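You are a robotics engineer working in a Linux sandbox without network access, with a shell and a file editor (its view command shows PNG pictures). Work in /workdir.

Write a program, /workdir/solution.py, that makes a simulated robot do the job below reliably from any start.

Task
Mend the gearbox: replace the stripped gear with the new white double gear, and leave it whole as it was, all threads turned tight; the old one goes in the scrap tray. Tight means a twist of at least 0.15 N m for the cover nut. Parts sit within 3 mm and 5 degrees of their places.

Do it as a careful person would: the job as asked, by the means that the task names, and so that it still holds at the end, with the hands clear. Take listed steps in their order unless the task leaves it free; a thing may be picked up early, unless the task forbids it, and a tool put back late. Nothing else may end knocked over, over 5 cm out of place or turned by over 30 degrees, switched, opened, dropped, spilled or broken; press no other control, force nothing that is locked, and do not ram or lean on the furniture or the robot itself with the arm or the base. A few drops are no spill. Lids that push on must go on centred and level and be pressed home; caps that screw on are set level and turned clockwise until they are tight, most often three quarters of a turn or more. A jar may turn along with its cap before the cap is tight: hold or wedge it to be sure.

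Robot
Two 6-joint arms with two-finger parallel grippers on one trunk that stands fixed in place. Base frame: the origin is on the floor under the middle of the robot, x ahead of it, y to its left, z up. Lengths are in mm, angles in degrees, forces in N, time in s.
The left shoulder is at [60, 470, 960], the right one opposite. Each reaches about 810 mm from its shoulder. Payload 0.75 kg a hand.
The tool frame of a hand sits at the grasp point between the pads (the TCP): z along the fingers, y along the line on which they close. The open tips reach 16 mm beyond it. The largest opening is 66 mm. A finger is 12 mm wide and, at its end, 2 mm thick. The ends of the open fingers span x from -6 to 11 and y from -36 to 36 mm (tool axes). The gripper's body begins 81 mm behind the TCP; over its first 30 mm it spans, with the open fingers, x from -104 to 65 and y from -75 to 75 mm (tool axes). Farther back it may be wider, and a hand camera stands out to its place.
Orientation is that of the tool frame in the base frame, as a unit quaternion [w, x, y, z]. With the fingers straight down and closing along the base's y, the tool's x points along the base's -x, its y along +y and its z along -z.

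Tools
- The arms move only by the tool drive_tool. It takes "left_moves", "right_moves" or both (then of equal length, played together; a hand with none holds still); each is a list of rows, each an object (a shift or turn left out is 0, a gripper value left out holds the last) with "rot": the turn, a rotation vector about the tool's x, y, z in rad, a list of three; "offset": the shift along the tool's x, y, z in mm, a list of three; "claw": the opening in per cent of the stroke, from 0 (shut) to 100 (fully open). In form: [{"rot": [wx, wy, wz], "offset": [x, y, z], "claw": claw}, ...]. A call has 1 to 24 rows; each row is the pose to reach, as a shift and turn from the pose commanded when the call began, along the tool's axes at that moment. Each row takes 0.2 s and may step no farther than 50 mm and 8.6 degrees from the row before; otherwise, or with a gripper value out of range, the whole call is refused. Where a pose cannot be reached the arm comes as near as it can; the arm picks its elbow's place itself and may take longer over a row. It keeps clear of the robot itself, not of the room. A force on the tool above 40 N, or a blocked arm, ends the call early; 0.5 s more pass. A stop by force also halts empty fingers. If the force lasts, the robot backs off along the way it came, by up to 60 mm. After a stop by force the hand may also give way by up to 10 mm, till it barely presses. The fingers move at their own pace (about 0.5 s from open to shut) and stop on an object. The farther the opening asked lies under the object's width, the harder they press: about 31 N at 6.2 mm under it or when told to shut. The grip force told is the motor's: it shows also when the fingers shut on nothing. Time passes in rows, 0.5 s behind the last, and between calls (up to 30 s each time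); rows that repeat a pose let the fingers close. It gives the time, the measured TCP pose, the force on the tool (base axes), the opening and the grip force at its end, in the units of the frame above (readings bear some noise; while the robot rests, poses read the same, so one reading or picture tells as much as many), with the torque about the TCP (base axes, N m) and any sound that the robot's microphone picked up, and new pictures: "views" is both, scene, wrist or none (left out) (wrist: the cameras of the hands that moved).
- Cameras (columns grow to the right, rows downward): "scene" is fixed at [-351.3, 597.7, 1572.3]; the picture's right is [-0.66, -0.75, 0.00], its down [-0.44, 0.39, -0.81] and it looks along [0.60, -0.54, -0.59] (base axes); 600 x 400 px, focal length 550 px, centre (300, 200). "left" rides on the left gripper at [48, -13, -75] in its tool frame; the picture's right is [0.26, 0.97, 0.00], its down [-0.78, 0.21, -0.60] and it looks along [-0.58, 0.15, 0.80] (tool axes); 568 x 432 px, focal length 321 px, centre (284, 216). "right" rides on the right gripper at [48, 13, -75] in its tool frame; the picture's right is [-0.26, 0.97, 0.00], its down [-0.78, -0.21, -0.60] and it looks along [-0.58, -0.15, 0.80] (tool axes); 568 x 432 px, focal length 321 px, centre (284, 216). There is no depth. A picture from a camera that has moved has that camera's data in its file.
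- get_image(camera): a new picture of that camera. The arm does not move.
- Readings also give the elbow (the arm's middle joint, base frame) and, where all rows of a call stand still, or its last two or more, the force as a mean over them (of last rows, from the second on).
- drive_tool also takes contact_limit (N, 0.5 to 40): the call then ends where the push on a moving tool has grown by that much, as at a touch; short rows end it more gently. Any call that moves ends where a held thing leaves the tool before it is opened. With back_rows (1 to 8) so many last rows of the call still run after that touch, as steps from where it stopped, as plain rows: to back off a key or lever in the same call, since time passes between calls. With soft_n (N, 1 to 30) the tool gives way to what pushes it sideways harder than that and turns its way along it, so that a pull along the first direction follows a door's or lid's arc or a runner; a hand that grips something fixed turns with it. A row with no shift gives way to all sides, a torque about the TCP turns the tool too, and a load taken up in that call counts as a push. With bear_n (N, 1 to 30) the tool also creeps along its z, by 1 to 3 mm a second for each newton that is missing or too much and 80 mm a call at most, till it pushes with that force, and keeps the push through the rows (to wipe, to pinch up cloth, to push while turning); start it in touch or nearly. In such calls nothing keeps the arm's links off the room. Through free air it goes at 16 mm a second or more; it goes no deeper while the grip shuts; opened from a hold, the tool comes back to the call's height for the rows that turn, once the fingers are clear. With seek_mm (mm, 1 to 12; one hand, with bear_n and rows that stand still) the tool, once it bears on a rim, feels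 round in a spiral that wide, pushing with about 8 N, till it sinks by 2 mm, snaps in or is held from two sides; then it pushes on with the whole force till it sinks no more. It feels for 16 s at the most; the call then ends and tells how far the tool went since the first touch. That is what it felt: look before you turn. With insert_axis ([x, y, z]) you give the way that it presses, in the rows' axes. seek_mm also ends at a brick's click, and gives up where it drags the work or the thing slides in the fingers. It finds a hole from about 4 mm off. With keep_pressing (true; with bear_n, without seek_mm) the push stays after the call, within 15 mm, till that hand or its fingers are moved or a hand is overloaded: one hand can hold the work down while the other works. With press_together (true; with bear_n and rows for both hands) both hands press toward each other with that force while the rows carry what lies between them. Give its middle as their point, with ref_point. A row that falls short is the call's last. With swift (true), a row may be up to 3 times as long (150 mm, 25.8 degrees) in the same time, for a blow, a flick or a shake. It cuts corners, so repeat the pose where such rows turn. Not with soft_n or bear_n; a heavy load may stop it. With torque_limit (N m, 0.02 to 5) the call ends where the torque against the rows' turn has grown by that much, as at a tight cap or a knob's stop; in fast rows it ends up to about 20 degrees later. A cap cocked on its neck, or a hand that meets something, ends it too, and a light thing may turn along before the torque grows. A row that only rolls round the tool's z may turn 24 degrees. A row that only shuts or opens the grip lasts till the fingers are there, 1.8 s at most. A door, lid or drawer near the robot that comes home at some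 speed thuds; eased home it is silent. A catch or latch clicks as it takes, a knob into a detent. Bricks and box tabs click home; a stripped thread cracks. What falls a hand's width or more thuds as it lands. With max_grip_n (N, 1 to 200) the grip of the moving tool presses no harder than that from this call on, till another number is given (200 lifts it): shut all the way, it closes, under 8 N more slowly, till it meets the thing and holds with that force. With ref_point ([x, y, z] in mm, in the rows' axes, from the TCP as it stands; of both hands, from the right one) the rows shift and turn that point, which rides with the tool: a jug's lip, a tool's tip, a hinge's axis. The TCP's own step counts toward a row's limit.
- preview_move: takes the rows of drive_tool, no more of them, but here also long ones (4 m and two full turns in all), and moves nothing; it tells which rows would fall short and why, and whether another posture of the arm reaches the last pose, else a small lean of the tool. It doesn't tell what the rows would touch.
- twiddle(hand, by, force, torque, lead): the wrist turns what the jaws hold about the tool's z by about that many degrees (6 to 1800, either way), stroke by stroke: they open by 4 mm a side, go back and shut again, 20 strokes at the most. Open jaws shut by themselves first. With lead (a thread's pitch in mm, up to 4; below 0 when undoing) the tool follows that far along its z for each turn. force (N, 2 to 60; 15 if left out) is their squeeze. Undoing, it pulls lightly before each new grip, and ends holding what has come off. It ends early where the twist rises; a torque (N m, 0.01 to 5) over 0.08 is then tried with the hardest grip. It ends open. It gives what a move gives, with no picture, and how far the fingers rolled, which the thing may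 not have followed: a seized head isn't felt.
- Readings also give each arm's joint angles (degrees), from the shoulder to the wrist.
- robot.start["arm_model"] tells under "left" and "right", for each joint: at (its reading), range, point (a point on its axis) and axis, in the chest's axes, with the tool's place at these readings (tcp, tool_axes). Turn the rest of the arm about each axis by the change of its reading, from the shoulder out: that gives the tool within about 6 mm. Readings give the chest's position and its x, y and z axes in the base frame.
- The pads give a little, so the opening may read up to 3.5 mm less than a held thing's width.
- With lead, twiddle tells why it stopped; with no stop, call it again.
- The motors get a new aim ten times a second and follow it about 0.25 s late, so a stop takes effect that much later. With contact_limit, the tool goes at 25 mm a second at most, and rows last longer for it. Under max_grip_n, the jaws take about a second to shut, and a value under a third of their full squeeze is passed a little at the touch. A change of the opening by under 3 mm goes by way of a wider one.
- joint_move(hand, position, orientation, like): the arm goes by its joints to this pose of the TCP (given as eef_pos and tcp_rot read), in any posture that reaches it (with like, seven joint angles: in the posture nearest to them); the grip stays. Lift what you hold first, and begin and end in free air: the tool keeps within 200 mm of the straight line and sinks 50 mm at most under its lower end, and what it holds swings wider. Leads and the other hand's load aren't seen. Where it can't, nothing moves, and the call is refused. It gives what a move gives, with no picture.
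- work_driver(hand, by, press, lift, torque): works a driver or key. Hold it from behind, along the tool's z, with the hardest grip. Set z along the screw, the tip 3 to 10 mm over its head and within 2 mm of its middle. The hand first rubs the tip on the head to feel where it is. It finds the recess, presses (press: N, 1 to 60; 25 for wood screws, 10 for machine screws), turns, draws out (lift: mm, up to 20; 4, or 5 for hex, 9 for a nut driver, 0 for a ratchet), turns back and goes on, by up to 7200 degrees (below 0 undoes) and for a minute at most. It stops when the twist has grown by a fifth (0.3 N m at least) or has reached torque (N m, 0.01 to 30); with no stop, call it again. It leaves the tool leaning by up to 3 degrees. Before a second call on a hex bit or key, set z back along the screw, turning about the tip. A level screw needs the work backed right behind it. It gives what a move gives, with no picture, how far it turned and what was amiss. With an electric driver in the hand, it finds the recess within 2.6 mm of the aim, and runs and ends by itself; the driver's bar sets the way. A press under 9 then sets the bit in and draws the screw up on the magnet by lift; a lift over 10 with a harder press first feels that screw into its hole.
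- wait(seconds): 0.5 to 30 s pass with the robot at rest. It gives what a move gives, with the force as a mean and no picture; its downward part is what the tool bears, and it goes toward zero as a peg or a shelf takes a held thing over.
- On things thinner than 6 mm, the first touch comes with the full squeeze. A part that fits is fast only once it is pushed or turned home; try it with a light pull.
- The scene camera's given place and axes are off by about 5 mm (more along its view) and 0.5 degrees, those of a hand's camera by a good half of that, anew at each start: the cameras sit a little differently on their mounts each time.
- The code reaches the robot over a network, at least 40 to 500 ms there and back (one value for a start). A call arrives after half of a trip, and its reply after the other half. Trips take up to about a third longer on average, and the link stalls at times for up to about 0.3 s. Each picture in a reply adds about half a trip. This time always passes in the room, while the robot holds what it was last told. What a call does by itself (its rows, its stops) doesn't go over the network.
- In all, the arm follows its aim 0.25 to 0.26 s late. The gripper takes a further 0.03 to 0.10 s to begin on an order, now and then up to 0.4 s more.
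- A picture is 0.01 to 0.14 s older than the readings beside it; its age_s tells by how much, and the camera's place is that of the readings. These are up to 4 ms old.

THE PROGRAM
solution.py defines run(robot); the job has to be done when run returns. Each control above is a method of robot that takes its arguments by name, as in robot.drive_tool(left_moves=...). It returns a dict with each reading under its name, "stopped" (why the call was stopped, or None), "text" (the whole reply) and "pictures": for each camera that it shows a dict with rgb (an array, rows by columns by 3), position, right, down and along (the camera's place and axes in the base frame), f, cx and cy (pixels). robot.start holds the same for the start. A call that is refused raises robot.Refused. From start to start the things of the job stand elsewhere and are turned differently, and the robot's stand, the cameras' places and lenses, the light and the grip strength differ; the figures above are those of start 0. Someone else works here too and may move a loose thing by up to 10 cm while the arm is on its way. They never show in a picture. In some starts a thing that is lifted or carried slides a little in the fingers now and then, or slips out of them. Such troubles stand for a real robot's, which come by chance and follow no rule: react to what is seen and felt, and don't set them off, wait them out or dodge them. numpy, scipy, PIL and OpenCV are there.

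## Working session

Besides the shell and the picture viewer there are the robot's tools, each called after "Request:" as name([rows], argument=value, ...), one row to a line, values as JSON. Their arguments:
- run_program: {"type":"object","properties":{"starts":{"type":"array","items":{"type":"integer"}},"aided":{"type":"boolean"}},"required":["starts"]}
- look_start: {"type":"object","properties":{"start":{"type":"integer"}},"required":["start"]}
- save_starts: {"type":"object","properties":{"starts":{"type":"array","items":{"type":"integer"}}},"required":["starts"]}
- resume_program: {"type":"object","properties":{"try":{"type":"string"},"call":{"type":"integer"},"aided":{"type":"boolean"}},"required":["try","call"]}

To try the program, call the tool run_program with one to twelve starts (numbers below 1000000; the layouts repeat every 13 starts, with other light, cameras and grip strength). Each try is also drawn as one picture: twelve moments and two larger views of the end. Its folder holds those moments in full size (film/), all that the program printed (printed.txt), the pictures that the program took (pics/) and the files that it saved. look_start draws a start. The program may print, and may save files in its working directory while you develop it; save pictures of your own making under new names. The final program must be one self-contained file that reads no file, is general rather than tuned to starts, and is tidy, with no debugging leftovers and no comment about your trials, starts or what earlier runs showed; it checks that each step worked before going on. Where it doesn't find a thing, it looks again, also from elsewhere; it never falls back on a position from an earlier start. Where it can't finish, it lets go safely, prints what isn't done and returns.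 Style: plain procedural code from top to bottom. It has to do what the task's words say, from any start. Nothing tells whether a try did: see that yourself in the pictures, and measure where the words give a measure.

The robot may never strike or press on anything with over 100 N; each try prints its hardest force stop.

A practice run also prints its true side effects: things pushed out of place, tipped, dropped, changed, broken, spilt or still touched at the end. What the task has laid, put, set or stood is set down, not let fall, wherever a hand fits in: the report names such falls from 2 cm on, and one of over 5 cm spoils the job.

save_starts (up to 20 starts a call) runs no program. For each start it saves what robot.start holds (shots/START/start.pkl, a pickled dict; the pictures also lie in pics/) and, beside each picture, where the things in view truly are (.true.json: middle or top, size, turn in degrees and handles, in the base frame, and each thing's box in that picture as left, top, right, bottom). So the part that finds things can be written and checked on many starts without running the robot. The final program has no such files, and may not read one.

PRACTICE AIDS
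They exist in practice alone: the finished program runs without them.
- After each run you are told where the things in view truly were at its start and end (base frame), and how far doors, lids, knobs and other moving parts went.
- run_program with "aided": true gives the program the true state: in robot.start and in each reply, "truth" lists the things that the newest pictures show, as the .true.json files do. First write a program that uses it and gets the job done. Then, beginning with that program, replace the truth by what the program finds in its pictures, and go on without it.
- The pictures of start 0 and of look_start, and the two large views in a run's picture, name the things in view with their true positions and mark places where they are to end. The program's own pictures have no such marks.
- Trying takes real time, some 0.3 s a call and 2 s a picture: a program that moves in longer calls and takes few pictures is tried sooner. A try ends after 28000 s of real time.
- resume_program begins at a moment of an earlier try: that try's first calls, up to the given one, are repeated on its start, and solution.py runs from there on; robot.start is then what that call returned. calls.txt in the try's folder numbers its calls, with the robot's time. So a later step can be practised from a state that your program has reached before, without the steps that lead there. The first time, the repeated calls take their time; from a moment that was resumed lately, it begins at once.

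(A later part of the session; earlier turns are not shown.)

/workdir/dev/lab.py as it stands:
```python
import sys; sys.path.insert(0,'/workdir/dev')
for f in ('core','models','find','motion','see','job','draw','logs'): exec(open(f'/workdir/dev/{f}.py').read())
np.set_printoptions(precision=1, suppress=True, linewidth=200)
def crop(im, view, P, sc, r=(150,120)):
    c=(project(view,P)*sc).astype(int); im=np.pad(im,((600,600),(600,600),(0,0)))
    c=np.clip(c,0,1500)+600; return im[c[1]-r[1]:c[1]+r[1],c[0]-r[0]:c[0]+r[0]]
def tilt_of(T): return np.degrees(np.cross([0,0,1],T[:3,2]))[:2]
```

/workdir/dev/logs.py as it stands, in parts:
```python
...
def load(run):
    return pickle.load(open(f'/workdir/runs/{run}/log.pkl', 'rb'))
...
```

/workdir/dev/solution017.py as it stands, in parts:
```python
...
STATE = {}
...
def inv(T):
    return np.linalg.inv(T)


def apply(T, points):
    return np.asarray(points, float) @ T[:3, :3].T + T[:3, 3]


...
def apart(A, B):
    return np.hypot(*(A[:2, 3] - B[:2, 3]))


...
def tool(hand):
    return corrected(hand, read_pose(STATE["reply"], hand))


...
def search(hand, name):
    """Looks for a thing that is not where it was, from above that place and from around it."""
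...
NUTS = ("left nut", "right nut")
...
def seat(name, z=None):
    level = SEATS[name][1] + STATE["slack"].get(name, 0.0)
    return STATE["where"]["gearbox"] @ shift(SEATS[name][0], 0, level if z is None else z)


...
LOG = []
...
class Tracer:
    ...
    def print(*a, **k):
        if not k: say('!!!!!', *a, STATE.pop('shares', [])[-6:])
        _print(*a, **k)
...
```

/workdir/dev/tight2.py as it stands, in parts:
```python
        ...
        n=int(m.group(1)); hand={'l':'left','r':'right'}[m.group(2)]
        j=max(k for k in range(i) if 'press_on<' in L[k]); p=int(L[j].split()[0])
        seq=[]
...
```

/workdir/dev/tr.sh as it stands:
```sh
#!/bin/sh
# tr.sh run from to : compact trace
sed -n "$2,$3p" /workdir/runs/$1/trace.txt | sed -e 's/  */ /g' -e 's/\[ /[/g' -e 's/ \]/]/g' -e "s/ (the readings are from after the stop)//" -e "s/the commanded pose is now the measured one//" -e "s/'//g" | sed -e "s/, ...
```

```bash
cd /workdir && sed -i "s/        j=max(k for k in range(i) if 'press_on<' in L\[k\]);/        if 'press_on<' not in ''.join(L[:i]): continue\n        j=max(k for k in range(i) if 'press_on<' in L[k]);/" dev/tight2.py && python dev/tight2.py '01[67]'; grep -h "PROBE\|TWID" runs/016_start14/trace.txt | cut -c1-110 | head -60
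```

```text
016_start14 
016_start17 
016_start18 
016_start19 r past 23 (before pull 13) tq 0.27 grip 33 | l past 24 (before pull 9) tq 0.38 grip 33
016_start20 r past 52 (before pull 37) tq 0.38 grip 33 | r past -12 (before pull -27) tq 0.31 grip 33
016_start21 
016_start22 l past 40 (before pull 25) tq 0.37 grip 33 | l past 41 (before pull 29) tq 0.42 grip 34
016_start23 
016_start24 r past 47 (before pull 37) tq 0.36 grip 33 | r past 26 (before pull 11) tq 0.37 grip 33
016_start25 r past 27 (before pull 15) tq 0.43 grip 33 | l past 17 (before pull -1) tq 0.35 grip 33
016_start27 r past 22 (before pull 7) tq 0.34 grip 33 | l past 42 (before pull 23) tq 0.37 grip 33
016_start31 r past 37 (before pull 24) tq 0.34 grip 33 | l past 58 (before pull 43) tq 0.36 grip 33
017_start33 r past 43 (before pull 22) tq 0.40 grip 33 | r past 41 (before pull 23) tq 0.35 grip 33
017_start34 r past 25 (before pull 7) tq 0.42 grip 30 | l past 29 (before pull 16) tq 0.36 grip 31
017_start35 l past 38 (before pull 25) tq 0.28 grip 33 | l past 41 (before pull 28) tq 0.30 grip 33
017_start36 r past 28 (before pull 3) tq 0.37 grip 33 | l past 25 (before pull 7) tq 0.33 grip 33
017_start37 r past 35 (before pull 11) tq 0.33 grip 25 | r past 3 (before pull -17) tq 0.28 grip 25
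017_start38 r past 28 (before pull 20) tq 0.40 grip 33 | l past 26 (before pull 12) tq 0.35 grip 33
017_start39 r past 38 (before pull 17) tq 0.39 grip 32 | l past 24 (before pull 7) tq 0.37 grip 33
017_start40 r past 22 (before pull 15) tq 0.25 grip 28 | l past 22 (before pull 18) tq 0.23 grip 28
017_start41 r past 75 (before pull 71) tq 0.14 grip 27 | l past 19 (before pull 13) tq 0.21 grip 27
017_start42 r past 24 (before pull 8) tq 0.34 grip 30 | l past 25 (before pull 9) tq 0.22 grip 30
017_start43 l past 29 (before pull 18) tq 0.41 grip 33 | l past 40 (before pull 26) tq 0.32 grip 33
017_start44 r past 30 (before pull 18) tq 0.45 grip 34 | l past 25 (before pull 7) tq 0.38 grip 33
PROBE Aundo 0 roll -2.5 cmd -0.5 tq -0.11 Fz 0.0 nut -66.0 817.0 box -68.0 w 20.7
PROBE Aundo 1 roll -5.4 cmd -0.6 tq -0.08 Fz 0.5 nut -63.0 817.0 box -68.0 w 20.7
PROBE Aundo 2 roll -8.3 cmd -0.6 tq -0.06 Fz 0.1 nut -60.0 817.0 box -68.0 w 20.7
PROBE Aundo 3 roll -11.7 cmd -0.2 tq -0.08 Fz 0.1 nut -56.0 817.0 box -68.0 w 20.7
PROBE Aundo 4 roll -14.4 cmd -0.6 tq -0.03 Fz -1.0 nut -54.0 817.0 box -68.0 w 20.7
PROBE Aundo 5 roll -17.2 cmd -0.7 tq -0.08 Fz 1.4 nut -51.0 817.0 box -68.0 w 20.7
PROBE Aundo 6 roll -20.4 cmd -0.4 tq -0.03 Fz -0.7 nut -48.0 817.0 box -68.0 w 20.7
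PROBE Aundo 7 roll -23.5 cmd -0.4 tq -0.07 Fz 0.3 nut -44.0 817.0 box -68.0 w 20.7
PROBE Aundo 8 roll -26.5 cmd -0.3 tq -0.04 Fz -0.2 nut -41.0 817.0 box -68.0 w 20.7
PROBE loose 0 roll -10.1 cmd -0.2 tq -0.01 Fz 1.0 nut 30.0 817.0 box -68.0 w 20.7
PROBE Dundo 0 roll -2.3 cmd -0.2 tq -0.14 Fz 0.5 nut -90.0 817.0 box -68.0 w 20.7
PROBE Dundo 1 roll -5.4 cmd -0.1 tq -0.1 Fz -0.4 nut -90.0 817.0 box -68.0 w 20.7
PROBE Dundo 2 roll -8.3 cmd -0.3 tq -0.17 Fz -0.3 nut -89.0 817.0 box -68.0 w 20.7
PROBE Dundo 3 roll -11.0 cmd -0.6 tq -0.21 Fz -0.7 nut -89.0 817.0 box -68.0 w 20.7
PROBE Dundo 4 roll -14.2 cmd -0.3 tq -0.18 Fz 0.1 nut -86.0 817.0 box -68.0 w 20.7
PROBE Dundo 5 roll -17.2 cmd -0.4 tq -0.18 Fz 0.1 nut -83.0 817.0 box -68.0 w 20.7
PROBE Dundo 6 roll -20.4 cmd -0.2 tq -0.12 Fz -0.2 nut -80.0 817.0 box -68.0 w 20.7
PROBE Dundo 7 roll -23.3 cmd -0.3 tq -0.13 Fz -0.3 nut -78.0 817.0 box -68.0 w 20.7
PROBE Dundo 8 roll -26.4 cmd -0.2 tq -0.14 Fz 0.4 nut -75.0 817.0 box -68.0 w 20.7
PROBE Dundo 9 roll -29.5 cmd -0.2 tq -0.12 Fz -0.3 nut -71.0 817.0 box -68.0 w 20.7
PROBE Dundo 10 roll -32.6 cmd -0.0 tq -0.11 Fz 0.3 nut -68.0 817.0 box -68.0 w 20.7
PROBE Dundo 11 roll -35.7 cmd 0.1 tq -0.11 Fz -0.4 nut -65.0 817.0 box -68.0 w 20.7
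PROBE loose 0 roll -9.2 cmd -0.2 tq 0.01 Fz 1.6 nut 1.0 817.0 box -69.0 w 21.1
PROBE Edo 0 roll 27.1 cmd 0.4 tq 0.02 Fz 0.6 nut -26.0 817.0 box -69.0 w 20.7
PROBE Edo 1 roll 30.4 cmd 0.0 tq 0.02 Fz 3.4 nut -29.0 817.0 box -69.0 w 20.7
PROBE Edo 2 roll 33.3 cmd 0.1 tq 0.06 Fz -0.3 nut -32.0 817.0 box -69.0 w 20.7
PROBE Edo 3 roll 36.1 cmd 0.3 tq 0.07 Fz 5.6 nut -35.0 817.0 box -69.0 w 20.7
PROBE Edo 4 roll 39.2 cmd 0.2 tq 0.04 Fz 1.5 nut -38.0 817.0 box -69.0 w 20.7
PROBE Edo 5 roll 42.3 cmd 0.2 tq 0.02 Fz 0.0 nut -41.0 817.0 box -69.0 w 20.7
PROBE Edo 6 roll 45.2 cmd 0.2 tq 0.05 Fz 6.5 nut -44.0 817.0 box -69.0 w 20.7
PROBE Edo 7 roll 48.4 cmd -0.0 tq 0.02 Fz 0.8 nut -47.0 817.0 box -69.0 w 20.7
PROBE Edo 8 roll 51.1 cmd 0.2 tq 0.02 Fz 2.3 nut -50.0 817.0 box -69.0 w 20.7
PROBE Edo 9 roll 54.1 cmd 0.2 tq 0.02 Fz 5.6 nut -53.0 817.0 box -69.0 w 20.7
PROBE Edo 10 roll 56.9 cmd 0.4 tq 0.04 Fz 5.0 nut -56.0 817.0 box -69.0 w 20.7
PROBE Edo 11 roll 60.3 cmd 0.1 tq 0.06 Fz 1.5 nut -59.0 817.0 box -69.0 w 20.7
PROBE Edo 12 roll 63.1 cmd 0.3 tq 0.08 Fz 1.3 nut -62.0 817.0 box -69.0 w 20.7
PROBE Edo 13 roll 65.9 cmd 0.4 tq 0.1 Fz 1.6 nut -64.0 817.0 box -69.0 w 20.7
PROBE Edo 14 roll 68.8 cmd 0.5 tq 0.14 Fz 2.6 nut -67.0 817.0 box -69.0 w 20.7
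PROBE Edo 15 roll 71.8 cmd 0.5 tq 0.14 Fz 2.1 nut -69.0 817.0 box -69.0 w 20.7
PROBE Edo 16 roll 75.2 cmd 0.2 tq 0.12 Fz 2.0 nut -70.0 817.0 box -69.0 w 20.7
PROBE Edo 17 roll 78.3 cmd 0.1 tq 0.13 Fz 1.0 nut -72.0 817.0 box -69.0 w 20.7
PROBE Edo 18 roll 81.1 cmd 0.3 tq 0.14 Fz 1.0 nut -74.0 817.0 box -69.0 w 20.7
PROBE Edo 19 roll 83.8 cmd 0.5 tq 0.15 Fz -1.4 nut -76.0 817.0 box -68.0 w 20.7
PROBE loose 0 roll -9.2 cmd 0.1 tq 0.0 Fz 2.0 nut -9.0 817.0 box -69.0 w 20.7
TWIDDLE ['fingers rolled: -8.0', 'strokes: 1']
PROBE Tw 0 roll -8.2 cmd 0.0 tq -0.04 Fz 0.3 nut -1.0 817.0 box -69.0 w 33.9
TWIDDLE ['fingers rolled: 150.0', 'strokes: 2']
PROBE Tw 0 roll 141.3 cmd 0.0 tq 0.05 Fz -1.5 nut -82.0 817.0 box -68.0 w 33.9
```

```bash
cd /workdir && for s in 14 18; do grep -B6 -A2 "stopped" runs/016_start$s/trace.txt | grep "pull_tight\|tighten<\|new_grip l" | sed -e 's/  */ /g' | cut -c1-210; done; grep -h "PROBE\|TWID" runs/016_start18/trace.txt | cut -c1-110 | sed -n '11,23p;33,50p'; grep -n "tighten<refit\|pull_tight" runs/017_start41/trace.txt | sed -e 's/  */ /g' | cut -c1-170 | head -13
```

```text
 #75 new_grip left nut d [-0.1 0.5 -0.5] tilt [-0.1 -0.1] in tool [-0.6 1. 20.7] slack 0.0 ['le 0.83'] T(310 98 817 y30 t0) B(338 27 769 y-68 t0)
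 78 t=94 l tighten<run [309.7 86.8 828.7] off [0. 0. 0.] F [-1.8, 2.7, -0.3] -0.1 w 20.7 24.9 roll -60.2 stopped in row 9 (left hand): the torque grew by the amount asked 
 79 t=95 l new_grip<pull_tight [309.7 86.8 828.8] off [0. 0. 0.1] F [-1.1, 2.0, -0.3] 0.0 w 32.4 0.1 roll -60.8 
 #80 new_grip left nut d [-1. -1.3 -0.1] tilt [-0. -0.] in tool [ 1.2 0.1 20. ] slack 0.0 ['le 0.77'] T(309 98 817 y-71 t0) B(337 28 769 y-68 t0)
 83 t=98 l press<pull_tight [311.3 86.8 828.8] off [ 1.2 -3.3 11.4] F [-2.2, 2.9, 9.8] -0.02 w 20.7 25.2 roll -61.1 
 84 t=101 l pull_tight<tighten [311.4 86.5 828.5] off [0. 0. 0.] F [-2.4, 2.6, 0.4] -0.16 w 20.7 25.5 roll -49.5 stopped in row 5 (left hand): the torque grew by the amount asked 
 85 t=102 l press<pull_tight [311.4 86.5 828.4] off [ 1.9 -2.9 11.4] F [-1.2, 2.9, 9.1] -0.06 w 20.7 25.2 roll -49.7 
 86 t=104 l pull_tight<tighten [311.2 85.9 828.2] off [ 1.7 -3.5 11.2] F [-0.1, 1.5, 10.1] 0.25 w 20.7 25.4 roll -33.4 
 #78 new_grip left nut d [-2. -0.8 -0.7] tilt [-0. 0.] in tool [-1.9 -2.9 22.6] slack 0.0 ['le 0.76'] T(434 85 817 y-13 t0) B(410 13 769 y-108 t0)
 82 t=86 l tighten<run [437.8 82.8 833. ] off [0. 0. 0.] F [2.1, 0.4, 1.7] -0.2 w 20.7 23.8 roll -63.0 stopped in row 10 (left hand): the torque grew by the amount asked 
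 83 t=87 l new_grip<pull_tight [437.7 82.9 832.9] off [-0.1 0.1 -0.1] F [3.0, -2.4, 0.3] -0.04 w 32.6 0.1 roll -64.0 
 #84 new_grip left nut d [ 0.2 -2.9 -0.1] tilt [-0. 0.1] in tool [ 3. -0.2 22.4] slack 0.0 ['le 0.76'] T(430 87 817 y-122 t0) B(408 14 769 y-107 t0)
 86 t=89 l press<pull_tight [437.8 83. 832.8] off [ 2.4 -2.2 13.1] F [-5.0, 5.6, 5.7] -0.04 w 20.5 23.9 roll -64.0 
 87 t=90 l pull_tight<tighten [437.9 82.8 832.6] off [0. 0. 0.] F [1.8, -1.2, 1.5] -0.16 w 20.5 23.9 roll -60.7 stopped in row 3 (left hand): the torque grew by the amount asked 
 88 t=91 l press<pull_tight [438.2 83. 832.5] off [ 2.7 -2.2 13. ] F [-6.8, 6.8, 5.9] -0.08 w 20.5 24.2 roll -61.0 
 89 t=93 l pull_tight<tighten [438.7 82.1 832.2] off [ 3.2 -3.1 12.7] F [1.9, -2.7, 7.6] 0.18 w 21.1 24.3 roll -44.4 
PROBE Dundo 0 roll -2.4 cmd -0.1 tq -0.17 Fz 0.5 nut -124.0 817.0 box -107.0 w 20.5
PROBE Dundo 1 roll -5.4 cmd -0.1 tq -0.21 Fz 0.0 nut -121.0 817.0 box -107.0 w 20.5
PROBE Dundo 2 roll -8.6 cmd 0.1 tq -0.15 Fz 0.3 nut -118.0 817.0 box -107.0 w 20.5
PROBE Dundo 3 roll -11.8 cmd 0.3 tq -0.17 Fz 0.2 nut -115.0 817.0 box -107.0 w 20.5
PROBE Dundo 4 roll -15.0 cmd 0.4 tq -0.06 Fz -0.4 nut -112.0 817.0 box -107.0 w 20.5
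PROBE Dundo 5 roll -17.9 cmd 0.4 tq -0.13 Fz 0.0 nut -109.0 817.0 box -107.0 w 20.5
PROBE Dundo 6 roll -20.9 cmd 0.2 tq -0.05 Fz 0.4 nut -106.0 817.0 box -107.0 w 20.5
PROBE Dundo 7 roll -23.9 cmd 0.3 tq -0.06 Fz 0.0 nut -103.0 817.0 box -107.0 w 20.5
PROBE Dundo 8 roll -27.0 cmd 0.4 tq -0.05 Fz -0.3 nut -100.0 817.0 box -107.0 w 20.5
PROBE Dundo 9 roll -30.1 cmd 0.6 tq -0.03 Fz 0.4 nut -97.0 817.0 box -107.0 w 20.5
PROBE Dundo 10 roll -33.1 cmd 0.6 tq -0.04 Fz 0.2 nut -94.0 817.0 box -107.0 w 20.5
PROBE Dundo 11 roll -36.2 cmd 0.8 tq 0.0 Fz -0.4 nut -90.0 817.0 box -107.0 w 20.5
PROBE loose 0 roll -10.7 cmd 0.1 tq -0.02 Fz 1.1 nut -39.0 817.0 box -107.0 w 20.5
PROBE Edo 9 roll 54.6 cmd 0.2 tq 0.04 Fz 0.4 nut -94.0 817.0 box -107.0 w 20.9
PROBE Edo 10 roll 57.5 cmd 0.2 tq 0.04 Fz -0.5 nut -97.0 817.0 box -107.0 w 20.9
PROBE Edo 11 roll 60.4 cmd 0.5 tq 0.1 Fz 0.2 nut -100.0 817.0 box -107.0 w 20.9
PROBE Edo 12 roll 62.9 cmd 0.9 tq 0.15 Fz 3.3 nut -103.0 817.0 box -107.0 w 20.9
PROBE Edo 13 roll 66.3 cmd 0.5 tq 0.11 Fz 0.8 nut -106.0 817.0 box -107.0 w 20.9
PROBE Edo 14 roll 69.0 cmd 0.8 tq 0.13 Fz 0.5 nut -109.0 817.0 box -107.0 w 20.9
PROBE Edo 15 roll 71.9 cmd 0.9 tq 0.18 Fz 2.9 nut -112.0 817.0 box -107.0 w 20.9
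PROBE Edo 16 roll 74.7 cmd 1.0 tq 0.2 Fz 3.6 nut -114.0 817.0 box -107.0 w 20.9
PROBE Edo 17 roll 78.0 cmd 0.9 tq 0.15 Fz 0.3 nut -117.0 817.0 box -107.0 w 20.9
PROBE Edo 18 roll 80.6 cmd 1.1 tq 0.22 Fz 0.5 nut -118.0 817.0 box -107.0 w 21.1
PROBE Edo 19 roll 83.6 cmd 0.9 tq 0.18 Fz -0.3 nut -118.0 817.0 box -107.0 w 20.9
PROBE loose 0 roll -8.6 cmd -0.1 tq 0.01 Fz 0.7 nut -48.0 817.0 box -107.0 w 20.7
TWIDDLE ['fingers rolled: -8.0', 'strokes: 1']
PROBE Tw 0 roll -8.1 cmd 0.0 tq -0.02 Fz 0.7 nut -40.0 817.0 box -107.0 w 32.8
TWIDDLE ['fingers rolled: 150.0', 'strokes: 2']
PROBE Tw 0 roll 141.7 cmd 0.0 tq 0.03 Fz -0.8 nut -117.0 817.0 box -107.0 w 33.3
437:379 t=609 r tighten<refit [417.5 -42.4 841.1] off [ 0.2 -2.9 -3.4] F [-2.2, -2.1, -0.1] 0.03 w 20.7 26.8 roll 164.3 
445:385 t=622 r tighten<refit [416.7 -42.8 839.5] off [-0.7 -3.4 -5.6] F [-5.9, -7.5, 0.0] 0.03 w 20.7 26.8 roll 165.6 
454:392 t=635 r tighten<refit [415.8 -43.1 838.5] off [-0.6 -2.6 -6. ] F [-2.4, -2.1, 0.0] 0.02 w 20.7 27.1 roll 164.4 
461:397 t=646 r tighten<refit [414.1 -42.8 838.9] off [-1.1 -2.3 -5.7] F [0.8, 2.8, -3.9] 0.04 w 20.7 27.1 roll 165.0 
478:412 t=670 r tighten<refit [413.2 -45.3 836.4] off [-1.5 -1.9 -4.5] F [-2.4, -2.7, -5.2] -0.05 w 20.7 26.9 roll 164.8 
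486:418 t=686 r tighten<refit [411.5 -51.8 837. ] off [ 1.7 -6.2 -4.3] F [-4.5, -6.3, 0.5] 0.03 w 20.7 26.2 roll 165.2 
500:430 t=709 r tighten<refit [411.8 -53. 836.7] off [0. 0. 0.] F [0.9, 2.2, -0.4] -0.14 w 20.7 27.0 roll 99.9 stopped in row 21 (right hand): the torque grew by the amou
501:431 t=710 r new_grip<pull_tight [412.4 -52.7 836.3] off [ 0.6 0.3 -0.4] F [1.4, 1.3, 0.2] -0.01 w 33.5 0.2 roll 79.7 
505:434 t=714 r press<pull_tight [412.5 -52.6 836.3] off [ 3.3 3.5 16.1] F [-6.8, -6.9, 7.2] 0.01 w 20.7 27.0 roll 79.4 
506:435 t=715 r pull_tight<tighten [412.4 -52.8 836.1] off [0. 0. 0.] F [-0.3, 1.1, 1.6] -0.12 w 21.1 26.5 roll 85.0 stopped in row 3 (right hand): the torque grew by the
507:436 t=717 r press<pull_tight [412.4 -52.8 836.1] off [ 2.6 3. 16. ] F [0.2, 0.2, 11.8] -0.09 w 20.7 27.0 roll 84.7 
508:437 t=719 r pull_tight<tighten [412.1 -53.4 835.2] off [ 2.3 2.4 15.1] F [-3.1, -3.3, 6.8] 0.14 w 20.7 26.9 roll 101.3 
554:479 t=780 l tighten<refit [437.3 98.7 834.8] off [-0.6 2. -0.7] F [0.4, 0.9, 0.6] 0.0 w 20.7 27.8 roll 163.9 
```

```bash
cd /workdir && dev/tr.sh 017_start41 476 512 190; grep -ho "heard: [a-z ,]*" runs/01[5-7]_*/trace.txt | sort | uniq -c
```

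```text
 settled True [-2.1 -2.1 -2.9] -> [-1.2 0.4 0.4] slant 0.3 swing 0.6
411 t=667 r set_claw<shut_on [414.3 -44.2 836.8] off [-0.4 -0.8 -4.1] F [3.6, 4.7, 3.0] 0.01 w 20.7 26.5 roll -164.1 
412 t=670 r tighten<refit [413.2 -45.3 836.4] off [-1.5 -1.9 -4.5] F [-2.4, -2.7, -5.2] -0.05 w 20.7 26.9 roll 164.8 
413 t=674 r new_grip<tighten [415.5 -44.6 837.7] off [0.8 -1.2 -3.2] F [3.2, 3.0, 0.1] 0.01 w 33.5 0.0 roll -163.2 
 #414 gearbox [426.7 29.9 768.4] -100.5 [ge 0.79] T(425 32 769 y-99 t0) 
 #414 new_grip right nut d [0.4 0.5 0.1] tilt [0. -0.1] in tool [-1.7 -1.1 23.] slack 1.5 [ri 0.79] T(414 -43 819 y-10 t0) B(425 32 769 y-99 t0)
415 t=676 r nudge<settle [414. -45.1 837.5] off [2.5 -0.3 -3.6] F [3.3, 3.2, -0.2] -0.01 w 33.5 0.1 roll -164.1 
416 t=677 r nudge<settle [411.5 -46.2 836.8] off [1.7 -0.6 -4.5] F [4.3, 3.9, 0.1] 0.02 w 33.5 0.1 roll -164.1 
 settled True [-3.2 -1.3 -1.4] -> [0.8 0.3 -0.5] slant 1.0 swing -0.7
417 t=678 r set_claw<shut_on [409.2 -46.8 836.9] off [-0.6 -1.2 -4.4] F [-4.2, -4.0, -0.6] -0.02 w 20.7 27.2 roll -164.1 
418 t=686 r tighten<refit [411.5 -51.8 837.] off [1.7 -6.2 -4.3] F [-4.5, -6.3, 0.5] 0.03 w 20.7 26.2 roll 165.2 
419 t=690 r new_grip<tighten [411.2 -47.8 837.1] off [1.4 -2.2 -4.2] F [0.4, 0.4, -0.2] 0.03 w 33.5 0.1 roll -163.8 
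 #420 gearbox [426.4 25.1 768.8] -100.8 [ge 0.78] T(425 27 769 y-99 t0) 
 #420 new_grip right nut d [0.3 0.5 0.] tilt [0. -0.1] in tool [1.1 2.1 23.] slack 0.5 [ri 0.80] T(413 -48 818 y18 t0) B(425 27 769 y-99 t0)
421 t=692 r nudge<settle [412.3 -49.4 836.9] off [2. -1. -4.3] F [3.5, 3.5, -1.0] -0.02 w 33.5 0.1 roll -164.3 
422 t=693 r nudge<settle [411.2 -50.9 837.1] off [1.5 -1.3 -4.2] F [0.1, 0.0, -0.6] 0.0 w 33.5 0.1 roll -164.3 
423 t=695 r lift<lower [410.8 -51.6 855.5] off [-0.8 -4.3 -21.1] F [0.9, -0.5, -4.2] 0.01 w 33.5 0.0 roll -164.2 
424 t=696 r lower<settle [411. -51.9 830.] off [1.5 -0.7 2.8] F [5.1, 5.9, 9.5] 0.04 w 33.5 0.1 roll -164.0 
425 t=698 r relax<settle [411. -52. 830.] off [0.6 -1.9 -3.4] F [5.3, 5.7, 5.5] 0.05 w 33.5 0.0 roll -164.0 
426 t=700 r lift<lower [410.6 -52.8 855.5] off [-2. -5.2 -21.1] F [0.0, 0.2, -3.9] 0.02 w 33.5 0.0 roll -164.1 
427 t=701 r lower<settle [411.9 -51. 837.4] off [2.4 0.2 10.2] F [1.3, 3.0, 2.2] -0.02 w 33.5 0.1 roll -163.8 
428 t=702 r relax<settle [411.6 -51.9 837.1] off [0.2 -2.9 -2.5] F [-4.5, -5.1, -0.6] 0.01 w 33.5 0.0 roll -163.8 
 settled True [0.5 -2.8 -1.] -> [0.1 1.3 -1.] slant 0.1 swing -0.1
429 t=704 r set_claw<shut_on [411.1 -50.5 837.2] off [-0.3 -1.5 -2.4] F [3.4, 5.1, 4.8] 0.06 w 20.7 26.8 roll -163.8 
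430 t=709 r tighten<refit [411.8 -53. 836.7] off [0. 0. 0.] F [0.9, 2.2, -0.4] -0.14 w 20.7 27.0 roll 99.9 stopped in row 21 (right hand): the torque grew by the amount asked 
431 t=710 r new_grip<pull_tight [412.4 -52.7 836.3] off [0.6 0.3 -0.4] F [1.4, 1.3, 0.2] -0.01 w 33.5 0.2 roll 79.7 
 #432 gearbox [425.4 23. 768.8] -101.3 [ge 0.69] T(423 25 769 y-99 t0) 
 #432 new_grip right nut d [0.1 0.1 -0.1] tilt [0. -0.] in tool [2.4 0.3 23.2] slack 0.0 [ri 0.76] T(411 -50 817 y114 t0) B(423 25 769 y-99 t0)
433 t=712 r set_claw<shut_on [412.4 -52.7 836.2] off [0.6 0.3 -0.5] F [0.2, 1.2, -0.2] -0.08 w 20.7 26.9 roll 79.4 
434 t=714 r press<pull_tight [412.5 -52.6 836.3] off [3.3 3.5 16.1] F [-6.8, -6.9, 7.2] 0.01 w 20.7 27.0 roll 79.4 
435 t=715 r pull_tight<tighten [412.4 -52.8 836.1] off [0. 0. 0.] F [-0.3, 1.1, 1.6] -0.12 w 21.1 26.5 roll 85.0 stopped in row 3 (right hand): the torque grew by the amount asked 
436 t=717 r press<pull_tight [412.4 -52.8 836.1] off [2.6 3. 16.] F [0.2, 0.2, 11.8] -0.09 w 20.7 27.0 roll 84.7 
437 t=719 r pull_tight<tighten [412.1 -53.4 835.2] off [2.3 2.4 15.1] F [-3.1, -3.3, 6.8] 0.14 w 20.7 26.9 roll 101.3 
438 t=720 r relax<leave_nut [412.1 -53.5 835.1] off [-0.5 -0.9 -2.3] F [-1.5, -1.7, -0.6] 0.01 w 20.7 27.0 roll 102.0 
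439 t=722 r leave_nut<tighten [412. -53. 834.7] off [-0.6 -0.4 -2.7] F [0.7, 0.7, -1.6] -0.02 w 32.4 0.1 roll 1.1 
440 t=724 r lift<leave_nut [412. -53.9 868.4] off [-2.6 -3.7 -18.4] F [0.4, 0.2, -3.9] -0.03 w 32.4 0.3 roll 0.7 
 #441 gearbox [425.2 22.7 768.4] -101.2 [ge 0.76] T(423 25 769 y-100 t0) 
      1 heard: thud
```

```bash
cd /workdir && for s in runs/01[67]_*; do python - $s <<'E'
import re,sys,numpy as np
L=open(sys.argv[1]+'/trace.txt').read()
z=[float(m) for m in re.findall(r'#\d+ gearbox \[\s*\S+\s+\S+\s+(\S+?)\s*\]',L)][6:]
t=[float(m) for m in re.findall(r'#\d+ (?:left nut|right nut|cover|blue gear|white gear) \[\s*\S+\s+\S+\s+(\S+?)\s*\]',L)][1:]
if z and t: print(sys.argv[1][5:],'box %.1f..%.1f'%(min(z)-765,max(z)-765),'table %.1f..%.1f'%(min(t)-720,max(t)-720),'n clip',sum(abs(x-765)>3.9 for x in z),sum(abs(x-720)>3.9 for x in t))
E
done; dev/tr.sh 017_start34 545 600 200
```

```text
016_start17 box -1.1..1.0 table -2.1..1.4 n clip 0 0
016_start19 box -1.7..1.8 table -2.8..2.5 n clip 0 0
016_start20 box -0.9..1.0 table -1.7..0.5 n clip 0 0
016_start21 box -1.7..0.6 table -3.9..2.5 n clip 0 0
016_start22 box -1.2..1.4 table -0.6..1.2 n clip 0 0
016_start23 box -1.3..1.8 table -0.9..-0.9 n clip 0 0
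016_start24 box -2.2..1.6 table -2.3..2.0 n clip 0 0
016_start25 box -2.3..1.1 table -2.3..2.8 n clip 0 0
016_start27 box -1.6..2.0 table -4.0..2.7 n clip 0 1
016_start31 box -3.9..1.9 table -1.5..3.3 n clip 0 0
017_start33 box -1.3..1.7 table -0.9..1.2 n clip 0 0
017_start34 box -1.9..4.0 table -3.2..0.9 n clip 1 0
017_start35 box -0.9..1.0 table -1.3..1.2 n clip 0 0
017_start36 box -2.7..4.0 table -2.2..-0.6 n clip 2 0
017_start37 box -0.7..2.1 table -0.4..2.2 n clip 0 0
017_start38 box -2.7..1.7 table -1.6..2.1 n clip 0 0
017_start39 box -1.3..1.9 table -1.6..2.8 n clip 0 0
017_start40 box -1.6..1.0 table -3.0..2.9 n clip 0 0
017_start41 box -0.9..4.0 table -1.3..1.2 n clip 3 0
017_start42 box -1.2..4.0 table -2.3..1.9 n clip 1 0
017_start43 box -0.4..1.6 table -0.4..1.2 n clip 0 0
017_start44 box -2.8..0.9 table -2.8..3.1 n clip 0 0
469 t=658 l lower<come_down [403.6 42.1 869.3] off [2.2 2.7 5.2] F [2.0, -1.9, 2.0] 0.0 w 33.5 0.0 roll 26.7 
 #470 gearbox [419.3 -29.6 766.5] -76.4 [ge 0.78] T(405 -32 769 y-80 t0) 
471 t=660 l lower<come_down [402. 43.6 836.5] off [2.5 3.2 4.6] F [-2.0, 3.2, 1.8] 0.02 w 33.5 0.1 roll 27.0 
472 t=661 l relax<come_down [401.7 42.9 836.] off [0.5 4.7 -8.3] F [5.4, -5.3, -1.2] -0.01 w 33.5 0.1 roll 27.1 
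 #473 gearbox [419.9 -29.6 766.7] -76.1 [ge 0.66] T(405 -32 769 y-80 t0) 
474 t=664 l new_grip<tighten [401.6 41.9 836.5] off [0.4 3.7 -7.8] F [-1.2, 1.1, -1.2] 0.0 w 33.5 0.1 roll -164.4 
 #475 gearbox [421.1 -27.9 766.4] -75.6 [ge 0.73] T(405 -32 769 y-80 t0) 
 #475 new_grip left nut d [-0.1 -0.6 -0.3] tilt [-0. -0.] in tool [-2.4 -0.8 19.6] slack 6.0 [le 0.80] T(392 43 823 y-42 t0) B(405 -32 769 y-80 t0)
476 t=665 l nudge<settle [401.4 45.5 836.2] off [0.7 2.6 -8.] F [3.4, -3.2, -0.7] 0.02 w 33.5 0.0 roll -164.9 
477 t=666 l nudge<settle [399.5 49.5 833.5] off [-0.9 5.4 -10.7] F [-1.9, 2.1, -1.2] -0.01 w 33.5 0.0 roll -165.0 
478 t=668 l lift<lower [399.9 48.3 858.6] off [-2. 6.1 -22.8] F [-0.5, -1.2, -3.2] 0.0 w 33.5 0.1 roll -165.0 
479 t=669 l lower<settle [399.7 44.1 837.8] off [1.1 0.7 5.4] F [0.1, -0.6, 1.9] 0.01 w 33.5 0.0 roll -164.3 
480 t=670 l relax<settle [398.7 44.9 836.2] off [-1.6 3.7 -8.4] F [0.3, -0.2, 0.4] 0.01 w 33.5 0.0 roll -164.3 
481 t=671 l nudge<settle [401.2 46.3 835.9] off [-1.5 3.3 -8.6] F [-0.3, 1.0, -1.3] -0.01 w 33.5 0.0 roll -164.4 
 settled True [-0.5 4.8 0.4] -> [-0.1 0.4 1.] slant 0.7 swing 0.1
482 t=672 l set_claw<shut_on [400.9 46.2 836.] off [-1.8 3.2 -8.5] F [1.5, -3.9, 0.0] -0.02 w 20.9 30.8 roll -164.4 
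483 t=677 l tighten<refit [399.8 47.3 835.1] off [-2.9 4.3 -9.4] F [-0.1, -1.7, 0.1] 0.05 w 20.9 31.4 roll 164.9 
484 t=681 l new_grip<tighten [400.8 46.5 835.9] off [-1.9 3.5 -8.6] F [-1.9, 0.6, -0.9] -0.01 w 32.8 0.0 roll -163.2 
 #485 gearbox [421.8 -25.5 766.5] -75.1 [ge 0.74] T(405 -30 769 y-80 t0) 
 #485 new_grip left nut d [-0. -0.6 -0.1] tilt [-0. -0.] in tool [0.3 -0.3 19.9] slack 5.1 [le 0.79] T(392 45 822 y-12 t0) B(405 -30 769 y-80 t0)
486 t=682 l nudge<settle [401.7 47. 836.] off [-1.4 1.7 -8.4] F [2.7, -3.3, -1.1] -0.04 w 32.8 0.1 roll -164.0 
487 t=683 l nudge<settle [402.2 49.3 836.] off [-0.4 2.1 -8.4] F [1.2, -0.9, -0.9] 0.03 w 32.8 0.1 roll -164.1 
 settled True [0.4 2.3 0.6] -> [-1. -0.5 0.5] slant 1.2 swing -0.6
488 t=684 l set_claw<shut_on [400.6 49. 836.] off [-2. 1.8 -8.4] F [-0.1, -0.3, 0.4] -0.05 w 20.9 31.0 roll -164.3 
489 t=688 l tighten<refit [403.5 55.3 835.1] off [0.9 8.1 -9.3] F [-1.3, 5.8, -0.2] 0.02 w 20.9 31.0 roll 164.8 
490 t=692 l new_grip<tighten [402.7 51.1 836.6] off [0.1 3.9 -7.8] F [3.5, -3.8, -1.2] 0.0 w 32.9 0.1 roll -163.4 
 #491 new_grip left nut d [-0.6 0.5 0.1] tilt [-0. -0.] in tool [3.3 2.9 21.] slack 4.2 [ge 0.13, le 0.17] T(396 52 821 y19 t0) B(407 -23 769 y-82 t0)
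492 t=694 l relax<leave_nut [402.7 51. 836.5] off [0.2 3.7 -6.8] F [2.4, -1.9, 0.3] -0.03 w 32.9 0.1 roll -163.9 
493 t=696 l leave_nut<new_grip [402.2 51.6 836.8] off [-0.3 4.3 -6.5] F [-3.8, 5.2, -1.5] 0.04 w 32.9 0.0 roll -1.1 
494 t=698 l lift<leave_nut [402.5 51.1 870.3] off [-1.9 6.2 -23.1] F [-0.2, 0.6, -2.7] 0.01 w 32.9 0.0 roll -0.6 
 #495 gearbox [421.3 -19.9 767.1] -78.3 [ge 0.77] T(407 -23 769 y-82 t0) 
!!!!! Once more: the fingers are not round the left nut []
----- recover left nut [401.7 47.8 720.]
496 t=699 l lift<recover [402.9 50.4 899.] off [-1.4 5.3 -22.9] F [0.0, -0.2, -3.3] 0.0 w 32.9 0.1 roll -0.8 
497 t=701 l travel<view_from_above [400.7 59.5 889.8] off [-2.3 3.4 -7.] F [6.3, -6.3, -0.2] 0.01 w 65.9 0.1 roll 1.5 
 #498 gearbox [422. -20.1 767.1] -78.3 [ge 0.83] T(407 -23 769 y-82 t0) 
 fitted [blue gear, cover, left nut, right nut, white gear] {left nut: 4.180827272727273, right nut: 0.0} [le 0.89, le 0.89, le 0.88]
 truth frame 407 -23 769 y-82 t0; inion 401 21 772 y-112 t0; gear 406 -17 783 y-70 t0; gear 411 -54 789 y-115 t0; cover 407 -22 806 y-82 t0; r nut 396 52 821 y19 t0; r nut 417 -98 817 y-151 t0; gear 4
499 t=704 l travel<come_down [409. 49.2 905.3] off [-0.1 -0.5 6.7] F [0.7, -0.5, 3.1] -0.04 w 32.9 0.1 roll 29.5 
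 #500 gearbox [420.4 -20.4 766.7] -78.6 [le 0.88, ge 0.86] T(407 -23 769 y-82 t0) 
501 t=705 l lower<come_down [405.9 53.4 857.8] off [0.2 0. 6.3] F [-0.2, 0.2, 1.9] 0.0 w 32.9 0.1 roll 29.9 
 #502 gearbox [421.3 -20.7 766.5] -78.2 [ge 0.78] T(407 -23 769 y-82 t0) 
503 t=707 l lower<come_down [406.5 53.1 836.1] off [0.7 0.6 6.5] F [1.0, -1.4, 2.0] -0.02 w 32.9 0.1 roll 30.3 
504 t=708 l relax<come_down [406.5 53.3 834.3] off [-1.1 3. -7.6] F [0.2, -0.7, -1.4] -0.03 w 32.9 0.1 roll 30.3 
 #505 gearbox [421.7 -20.5 766.5] -77.9 [ge 0.69] T(407 -23 769 y-82 t0) 
506 t=711 l new_grip<tighten [405.8 53.8 833.5] off [-1.8 3.5 -8.4] F [-2.8, 1.9, -0.7] -0.01 w 32.9 0.1 roll -163.8 
 #507 gearbox [422.8 -18.9 766.1] -77.7 [ge 0.75] T(407 -23 769 y-82 t0) 
 #507 new_grip left nut d [0.1 -0.6 0.2] tilt [-0. -0.] in tool [0.2 -0.2 18.3] slack 4.2 [le 0.77] T(396 52 821 y19 t0) B(407 -23 769 y-82 t0)
508 t=712 l nudge<settle [406.4 54.4 833.3] off [-1. 1.9 -8.5] F [4.8, -4.9, -0.5] 0.0 w 32.9 0.0 roll -164.6 
509 t=713 l nudge<settle [405.4 56.9 833.4] off [-1.1 2.7 -8.5] F [-1.7, 2.3, -1.8] 0.02 w 32.9 0.1 roll -164.8 
 settled True [-0.3 2.3 2.1] -> [0.1 -0.8 2.2] slant 1.2 swing -0.9
510 t=714 l set_claw<shut_on [405. 57. 833.4] off [-1.5 2.8 -8.5] F [-2.6, 1.1, 0.0] 0.04 w 20.9 30.9 roll -164.8 
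511 t=719 l tighten<refit [407.4 62. 833.1] off [0.9 7.8 -8.8] F [-1.2, 2.8, 1.2] 0.01 w 20.9 30.8 roll 164.4 
512 t=723 l new_grip<tighten [406.5 59.2 833.7] off [0. 5. -8.2] F [2.5, -1.0, 0.0] -0.03 w 32.8 0.0 roll -164.0 
 #513 gearbox [424.4 -12.4 766.4] -79.6 [ge 0.17, ge 0.74] T(408 -16 769 y-84 t0) 
 #513 new_grip left nut d [0.1 -0.6 0.] tilt [-0. -0.] in tool [0.1 -3.8 19.4] slack 3.3 [le 0.79] T(401 59 820 y48 t0) B(408 -16 769 y-84 t0)
```

```bash
cd /workdir && cat > dev/drift.py <<'E'
exec(open('/workdir/dev/lab.py').read())
import re,glob,copy
rows=[]
for d in sorted(glob.glob('/workdir/runs/'+sys.argv[1]+'_*')):
    run=d.split('/')[-1]; start,LOG=load(run); L=open(d+'/trace.txt').read().split('\n'); E={e[0]:e for e in LOG}
    for l in L:
        m=re.match(r'\s*(\d+) t=\d+ (.) (unscrew|tighten)<',l)
        if not m or 'stopped' in l or abs(float(re.search(r'roll (\S+)',l).group(1)))<150: continue
        n=int(m.group(1)); hand={'l':'left','r':'right'}[m.group(2)]
        if n+3 not in E or E[n+2][1]!='get_image' or E[n-1][2][hand+'_moves'][0].get('claw')!=0: continue
        k=n-2 if E[n-2][1]!='get_image' else n-3
        STATE.update(copy.deepcopy(E[n][4])); STATE['reply']=E[k][3]; T=tool(hand)
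        name=min(NUTS,key=lambda q:apart(seat(q),T)); P=seat(name); e=apply(inv(T),apply(P,[0,0,10]))
        STATE['reply']=E[n-1][3]; e2=apply(inv(tool(hand)),apply(P,[0,0,10]))
        lean=T[:3,:3].T@np.array([0,0,-1.])
        STATE.update(copy.deepcopy(E[n+3][4])); dr=T[:3,:3].T@(seat(name)-P)[:3,3]
        rows.append([m.group(3)=='tighten',*e[:2],*e2[:2],*np.degrees(lean[:2]),*dr[:2],E[n][3][hand+'_wrist_force'][2],int(run.split('start')[1]),hand=='left'])
R=np.array(rows,float); np.save('/tmp/drift.npy',R); np.set_printoptions(precision=2)
for t in (0,1):
    A=R[R[:,0]==t]; print('tighten' if t else 'unscrew',len(A),'mean e',A[:,1:3].mean(0),'sd',A[:,1:3].std(0),'after shut',A[:,3:5].mean(0),'lean',A[:,5:7].mean(0),'drift',A[:,7:9].mean(0),'sd',A[:,7:9].std(0))
    X=np.c_[np.ones(len(A)),A[:,1:3],A[:,5:7]]
    c=np.linalg.lstsq(X,A[:,7:9],rcond=None)[0]; print(c.T,'resid',(A[:,7:9]-X@c).std(0))
    for s in np.unique(A[:,10]):
        print('  ',int(s),*['%s %s'%('lr'[1-h],A[(A[:,10]==s)&(A[:,11]==h)][:,7:9].mean(0)) for h in (1,0) if ((A[:,10]==s)&(A[:,11]==h)).any()],end=';')
    print()
E
python dev/drift.py '017'; dev/tr.sh 017_start34 660 730 170 | grep -v "lower<\|relax<\|nudge"
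```

```text
unscrew 120 mean e [ 1.25 -0.04] sd [0.49 0.5 ] after shut [1.29 0.22] lean [ 0.49 -0.16] drift [-1.54  0.01] sd [1.92 1.22]
[[ 0.39 -1.41 -0.18 -0.5  -0.4 ]
 [-0.05  0.01 -0.15 -0.16 -0.66]] resid [1.73 1.17]
   33 r [-0.29 -1.19];   34 l [-3.62 -0.7 ] r [-3.89 -2.25];   35 l [-2.89  1.32];   36 l [ 0.01 -0.01] r [-0.46 -0.24];   37 r [-0.13  0.15];   38 l [-0.3   0.27] r [-0.43 -0.21];   39 l [-3.83  0.37] r [-0.19  0.36];   40 l [-3.3  -0.73] r [-0.42  0.07];   41 l [-3.56  0.2 ] r [-0.98  0.5 ];   42 l [-1.13  0.56] r [-0.52 -0.38];   43 l [-3.71  0.92];   44 l [-0.06  0.12] r [-0.21 -0.17];
tighten 145 mean e [ 1.22 -0.  ] sd [0.56 0.49] after shut [1.46 0.25] lean [ 0.63 -0.08] drift [-1.69 -0.42] sd [1.37 1.64]
[[-1.24 -0.46 -0.08  0.15 -0.32]
 [ 0.09 -0.6  -0.17  0.21 -1.05]] resid [1.33 1.47]
   33 r [-2.48 -1.45];   34 l [-2.5  -3.17] r [-1.77  0.44];   35 l [-1.43 -0.31];   36 l [-1.07 -0.14] r [-0.89  0.37];   37 r [-1.42 -0.5 ];   38 l [-2.57  0.84] r [-0.81  0.27];   39 l [-1.91 -1.33] r [-1.81  0.79];   40 l [-5.09 -2.63] r [-1.74  0.61];   41 l [-1.66 -1.39] r [-1.79  1.01];   42 l [-0.99  0.41] r [-1.75 -0.03];   43 l [-1.18 -0.64];   44 l [-0.45  0.28] r [-0.7 -0.6];
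563 t=805 r set_claw<shut_on [423. -1. 820.9] off [-0.8 -0. -2.9] F [1.1, 1.2, 0.2] -0.02 w 42.8 31.4 roll 133.6 
564 t=807 r slide_gearbox<slide_back [424.8 -20.9 820.3] off [-17. 16.9 -3.5] F [3.0, 18.9, 2.2] -0.27 w 43.0 30.8 roll 117.7 
565 t=810 r slide_gearbox<slide_back [467. -54.4 820.5] off [-11.5 8.5 -3.3] F [-14.3, -7.2, -1.0] 0.04 w 42.8 31.0 roll 111.6 
566 t=811 r press<slide_gearbox [467.6 -54.2 820.5] off [-8. 11.7 13.5] F [-14.5, -9.1, 6.2] -0.02 w 42.8 30.8 roll 111.6 
568 t=813 r set_claw<let_go [477. -62.4 820.4] off [-1.3 0.7 -2.2] F [1.3, -1.2, 0.3] 0.01 w 65.9 0.0 roll 111.6 
569 t=815 r lift<let_go [477.6 -62.5 851.2] off [-3.2 -1.9 -22.4] F [1.2, 0.0, -3.3] 0.0 w 65.9 0.0 roll 111.7 
 #570 gearbox [463.9 -52.3 764.3] -68.6 [ge 0.77] T(452 -53 769 y-72 t0) 
571 t=820 r travel<come_down [462.6 -54.8 891.] off [-0.4 -1.4 -17.3] F [2.0, 2.3, -2.0] -0.02 w 65.9 0.1 roll -49.0 
572 t=822 r travel<come_down [461.1 -52.4 854.7] off [-0.6 -0.1 -8.6] F [7.3, 8.0, 0.7] -0.01 w 65.9 0.1 roll -64.4 
 #573 gearbox [463.1 -50.2 764.5] -68.2 [ge 0.81] T(452 -53 769 y-72 t0) 
 #575 gearbox [463.4 -50.3 764.6] -68.3 [ge 0.78] T(452 -53 769 y-72 t0) 
 #578 gearbox [463.6 -49.8 764.2] -68.4 [ge 0.75] T(452 -53 769 y-72 t0) 
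579 t=827 r sink<settle [460.2 -48.3 820.9] off [0.1 2.1 6.8] F [-7.3, -7.9, 0.6] -0.06 w 65.9 0.1 roll -65.9 
 settled True [1.2 -0.8 -8.2] -> [1.7 1. -1.7] slant 0.3 swing -0.6
581 t=830 r set_claw<shut_on [461.8 -47.6 821.8] off [-0.4 0.5 -5.4] F [6.7, 7.1, -0.2] 0.02 w 42.8 30.7 roll -66.0 
582 t=831 r slide_gearbox<slide_back [458.3 -47.8 822.2] off [20.1 -16.8 -5.] F [11.4, -2.3, 0.8] 0.07 w 42.8 31.5 roll -63.6 
583 t=834 r slide_gearbox<slide_back [413.2 -13.8 822.1] off [10.6 -10.6 -5.1] F [10.5, 2.6, 0.8] 0.16 w 42.8 30.9 roll -60.1 
584 t=835 r press<slide_gearbox [413.1 -13.8 821.9] off [12.5 -7.7 9.] F [-1.6, -13.4, 3.7] 0.05 w 42.8 31.6 roll -60.1 
586 t=837 r set_claw<let_go [402.1 -5.3 821.1] off [-0.6 -2.2 -7.] F [3.5, 4.9, -0.9] 0.02 w 65.9 0.1 roll -59.8 
587 t=839 r lift<let_go [401.9 -5. 857.] off [-2.6 -4.5 -21.2] F [0.1, 0.1, -2.6] 0.01 w 65.9 0.0 roll -59.8 
 #588 gearbox [415.8 -17.2 766.] -67.4 [ge 0.62] T(404 -20 769 y-70 t0) 
589 t=841 r travel<come_down [413.4 -15.2 872.8] off [-0.4 2.1 3.5] F [3.4, 4.6, 1.9] -0.02 w 65.9 0.0 roll -60.3 
 #590 gearbox [414.5 -16.7 763.9] -67.2 [ge 0.66] T(404 -20 769 y-70 t0) 
 #592 gearbox [415. -16.7 764.4] -67.2 [ge 0.75] T(404 -20 769 y-70 t0) 
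 #595 gearbox [415.5 -16.7 764.6] -67.3 [ge 0.75] T(404 -20 769 y-70 t0) 
596 t=847 r set_claw<shut_on [414.6 -14. 818.2] off [-0.9 -0.8 -3.] F [6.1, 9.2, 0.9] 0.03 w 42.8 31.0 roll -61.3 
597 t=849 r slide_gearbox<slide_back [428.1 -22.7 817.8] off [-11.6 6.3 -3.4] F [-12.8, -7.9, -0.1] 0.1 w 42.8 31.2 roll -63.4 
598 t=851 r slide_gearbox<slide_back [446.3 -30.5 818.2] off [-16.5 9.3 -3.] F [-8.1, -0.9, 0.0] 0.16 w 42.8 31.2 roll -64.9 
599 t=852 r press<slide_gearbox [447.8 -30.5 817.9] off [-12.2 12.4 13.6] F [-15.2, -8.6, 8.3] 0.15 w 42.8 31.4 roll -64.9 
601 t=854 r set_claw<let_go [461.4 -39.9 818.] off [-1.2 0.2 -1.7] F [0.0, 0.4, 0.6] 0.0 w 65.9 0.3 roll -64.9 
602 t=856 r lift<let_go [461.6 -39.4 848.8] off [-3.4 -2. -22.2] F [0.1, -0.2, -3.7] -0.04 w 65.9 0.2 roll -64.7 
 #603 gearbox [446.1 -34.3 764.4] -67.3 [ge 0.75] T(435 -37 769 y-71 t0) 
!!!!! Once more: the gearbox does not stay in its place []
 truth frame 435 -37 769 y-71 t0; inion 421 5 772 y-99 t0; gear 433 -31 783 y-59 t0; gear 446 -67 789 y-104 t0; cover 436 -36 806 y-71 t0; r nut 410 35 817 y-61 t0; r nut
===== withdraw right
604 t=861 r travel<retire [271.9 -401.5 992.3] off [2. -0.1 3.6] F [1.6, 1.0, 2.5] 0.0 w 65.9 0.0 roll 16.5 
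 truth frame 435 -37 769 y-71 t0; inion 421 5 772 y-99 t0; gear 433 -31 783 y-59 t0; gear 446 -67 789 y-104 t0; cover 436 -36 806 y-71 t0; r nut 410 35 817 y-61 t0; r nut
===== withdraw left
 truth frame 435 -37 769 y-71 t0; inion 421 5 772 y-99 t0; gear 433 -31 783 y-59 t0; gear 446 -67 789 y-104 t0; cover 436 -36 806 y-71 t0; r nut 410 35 817 y-61 t0; r nut
```

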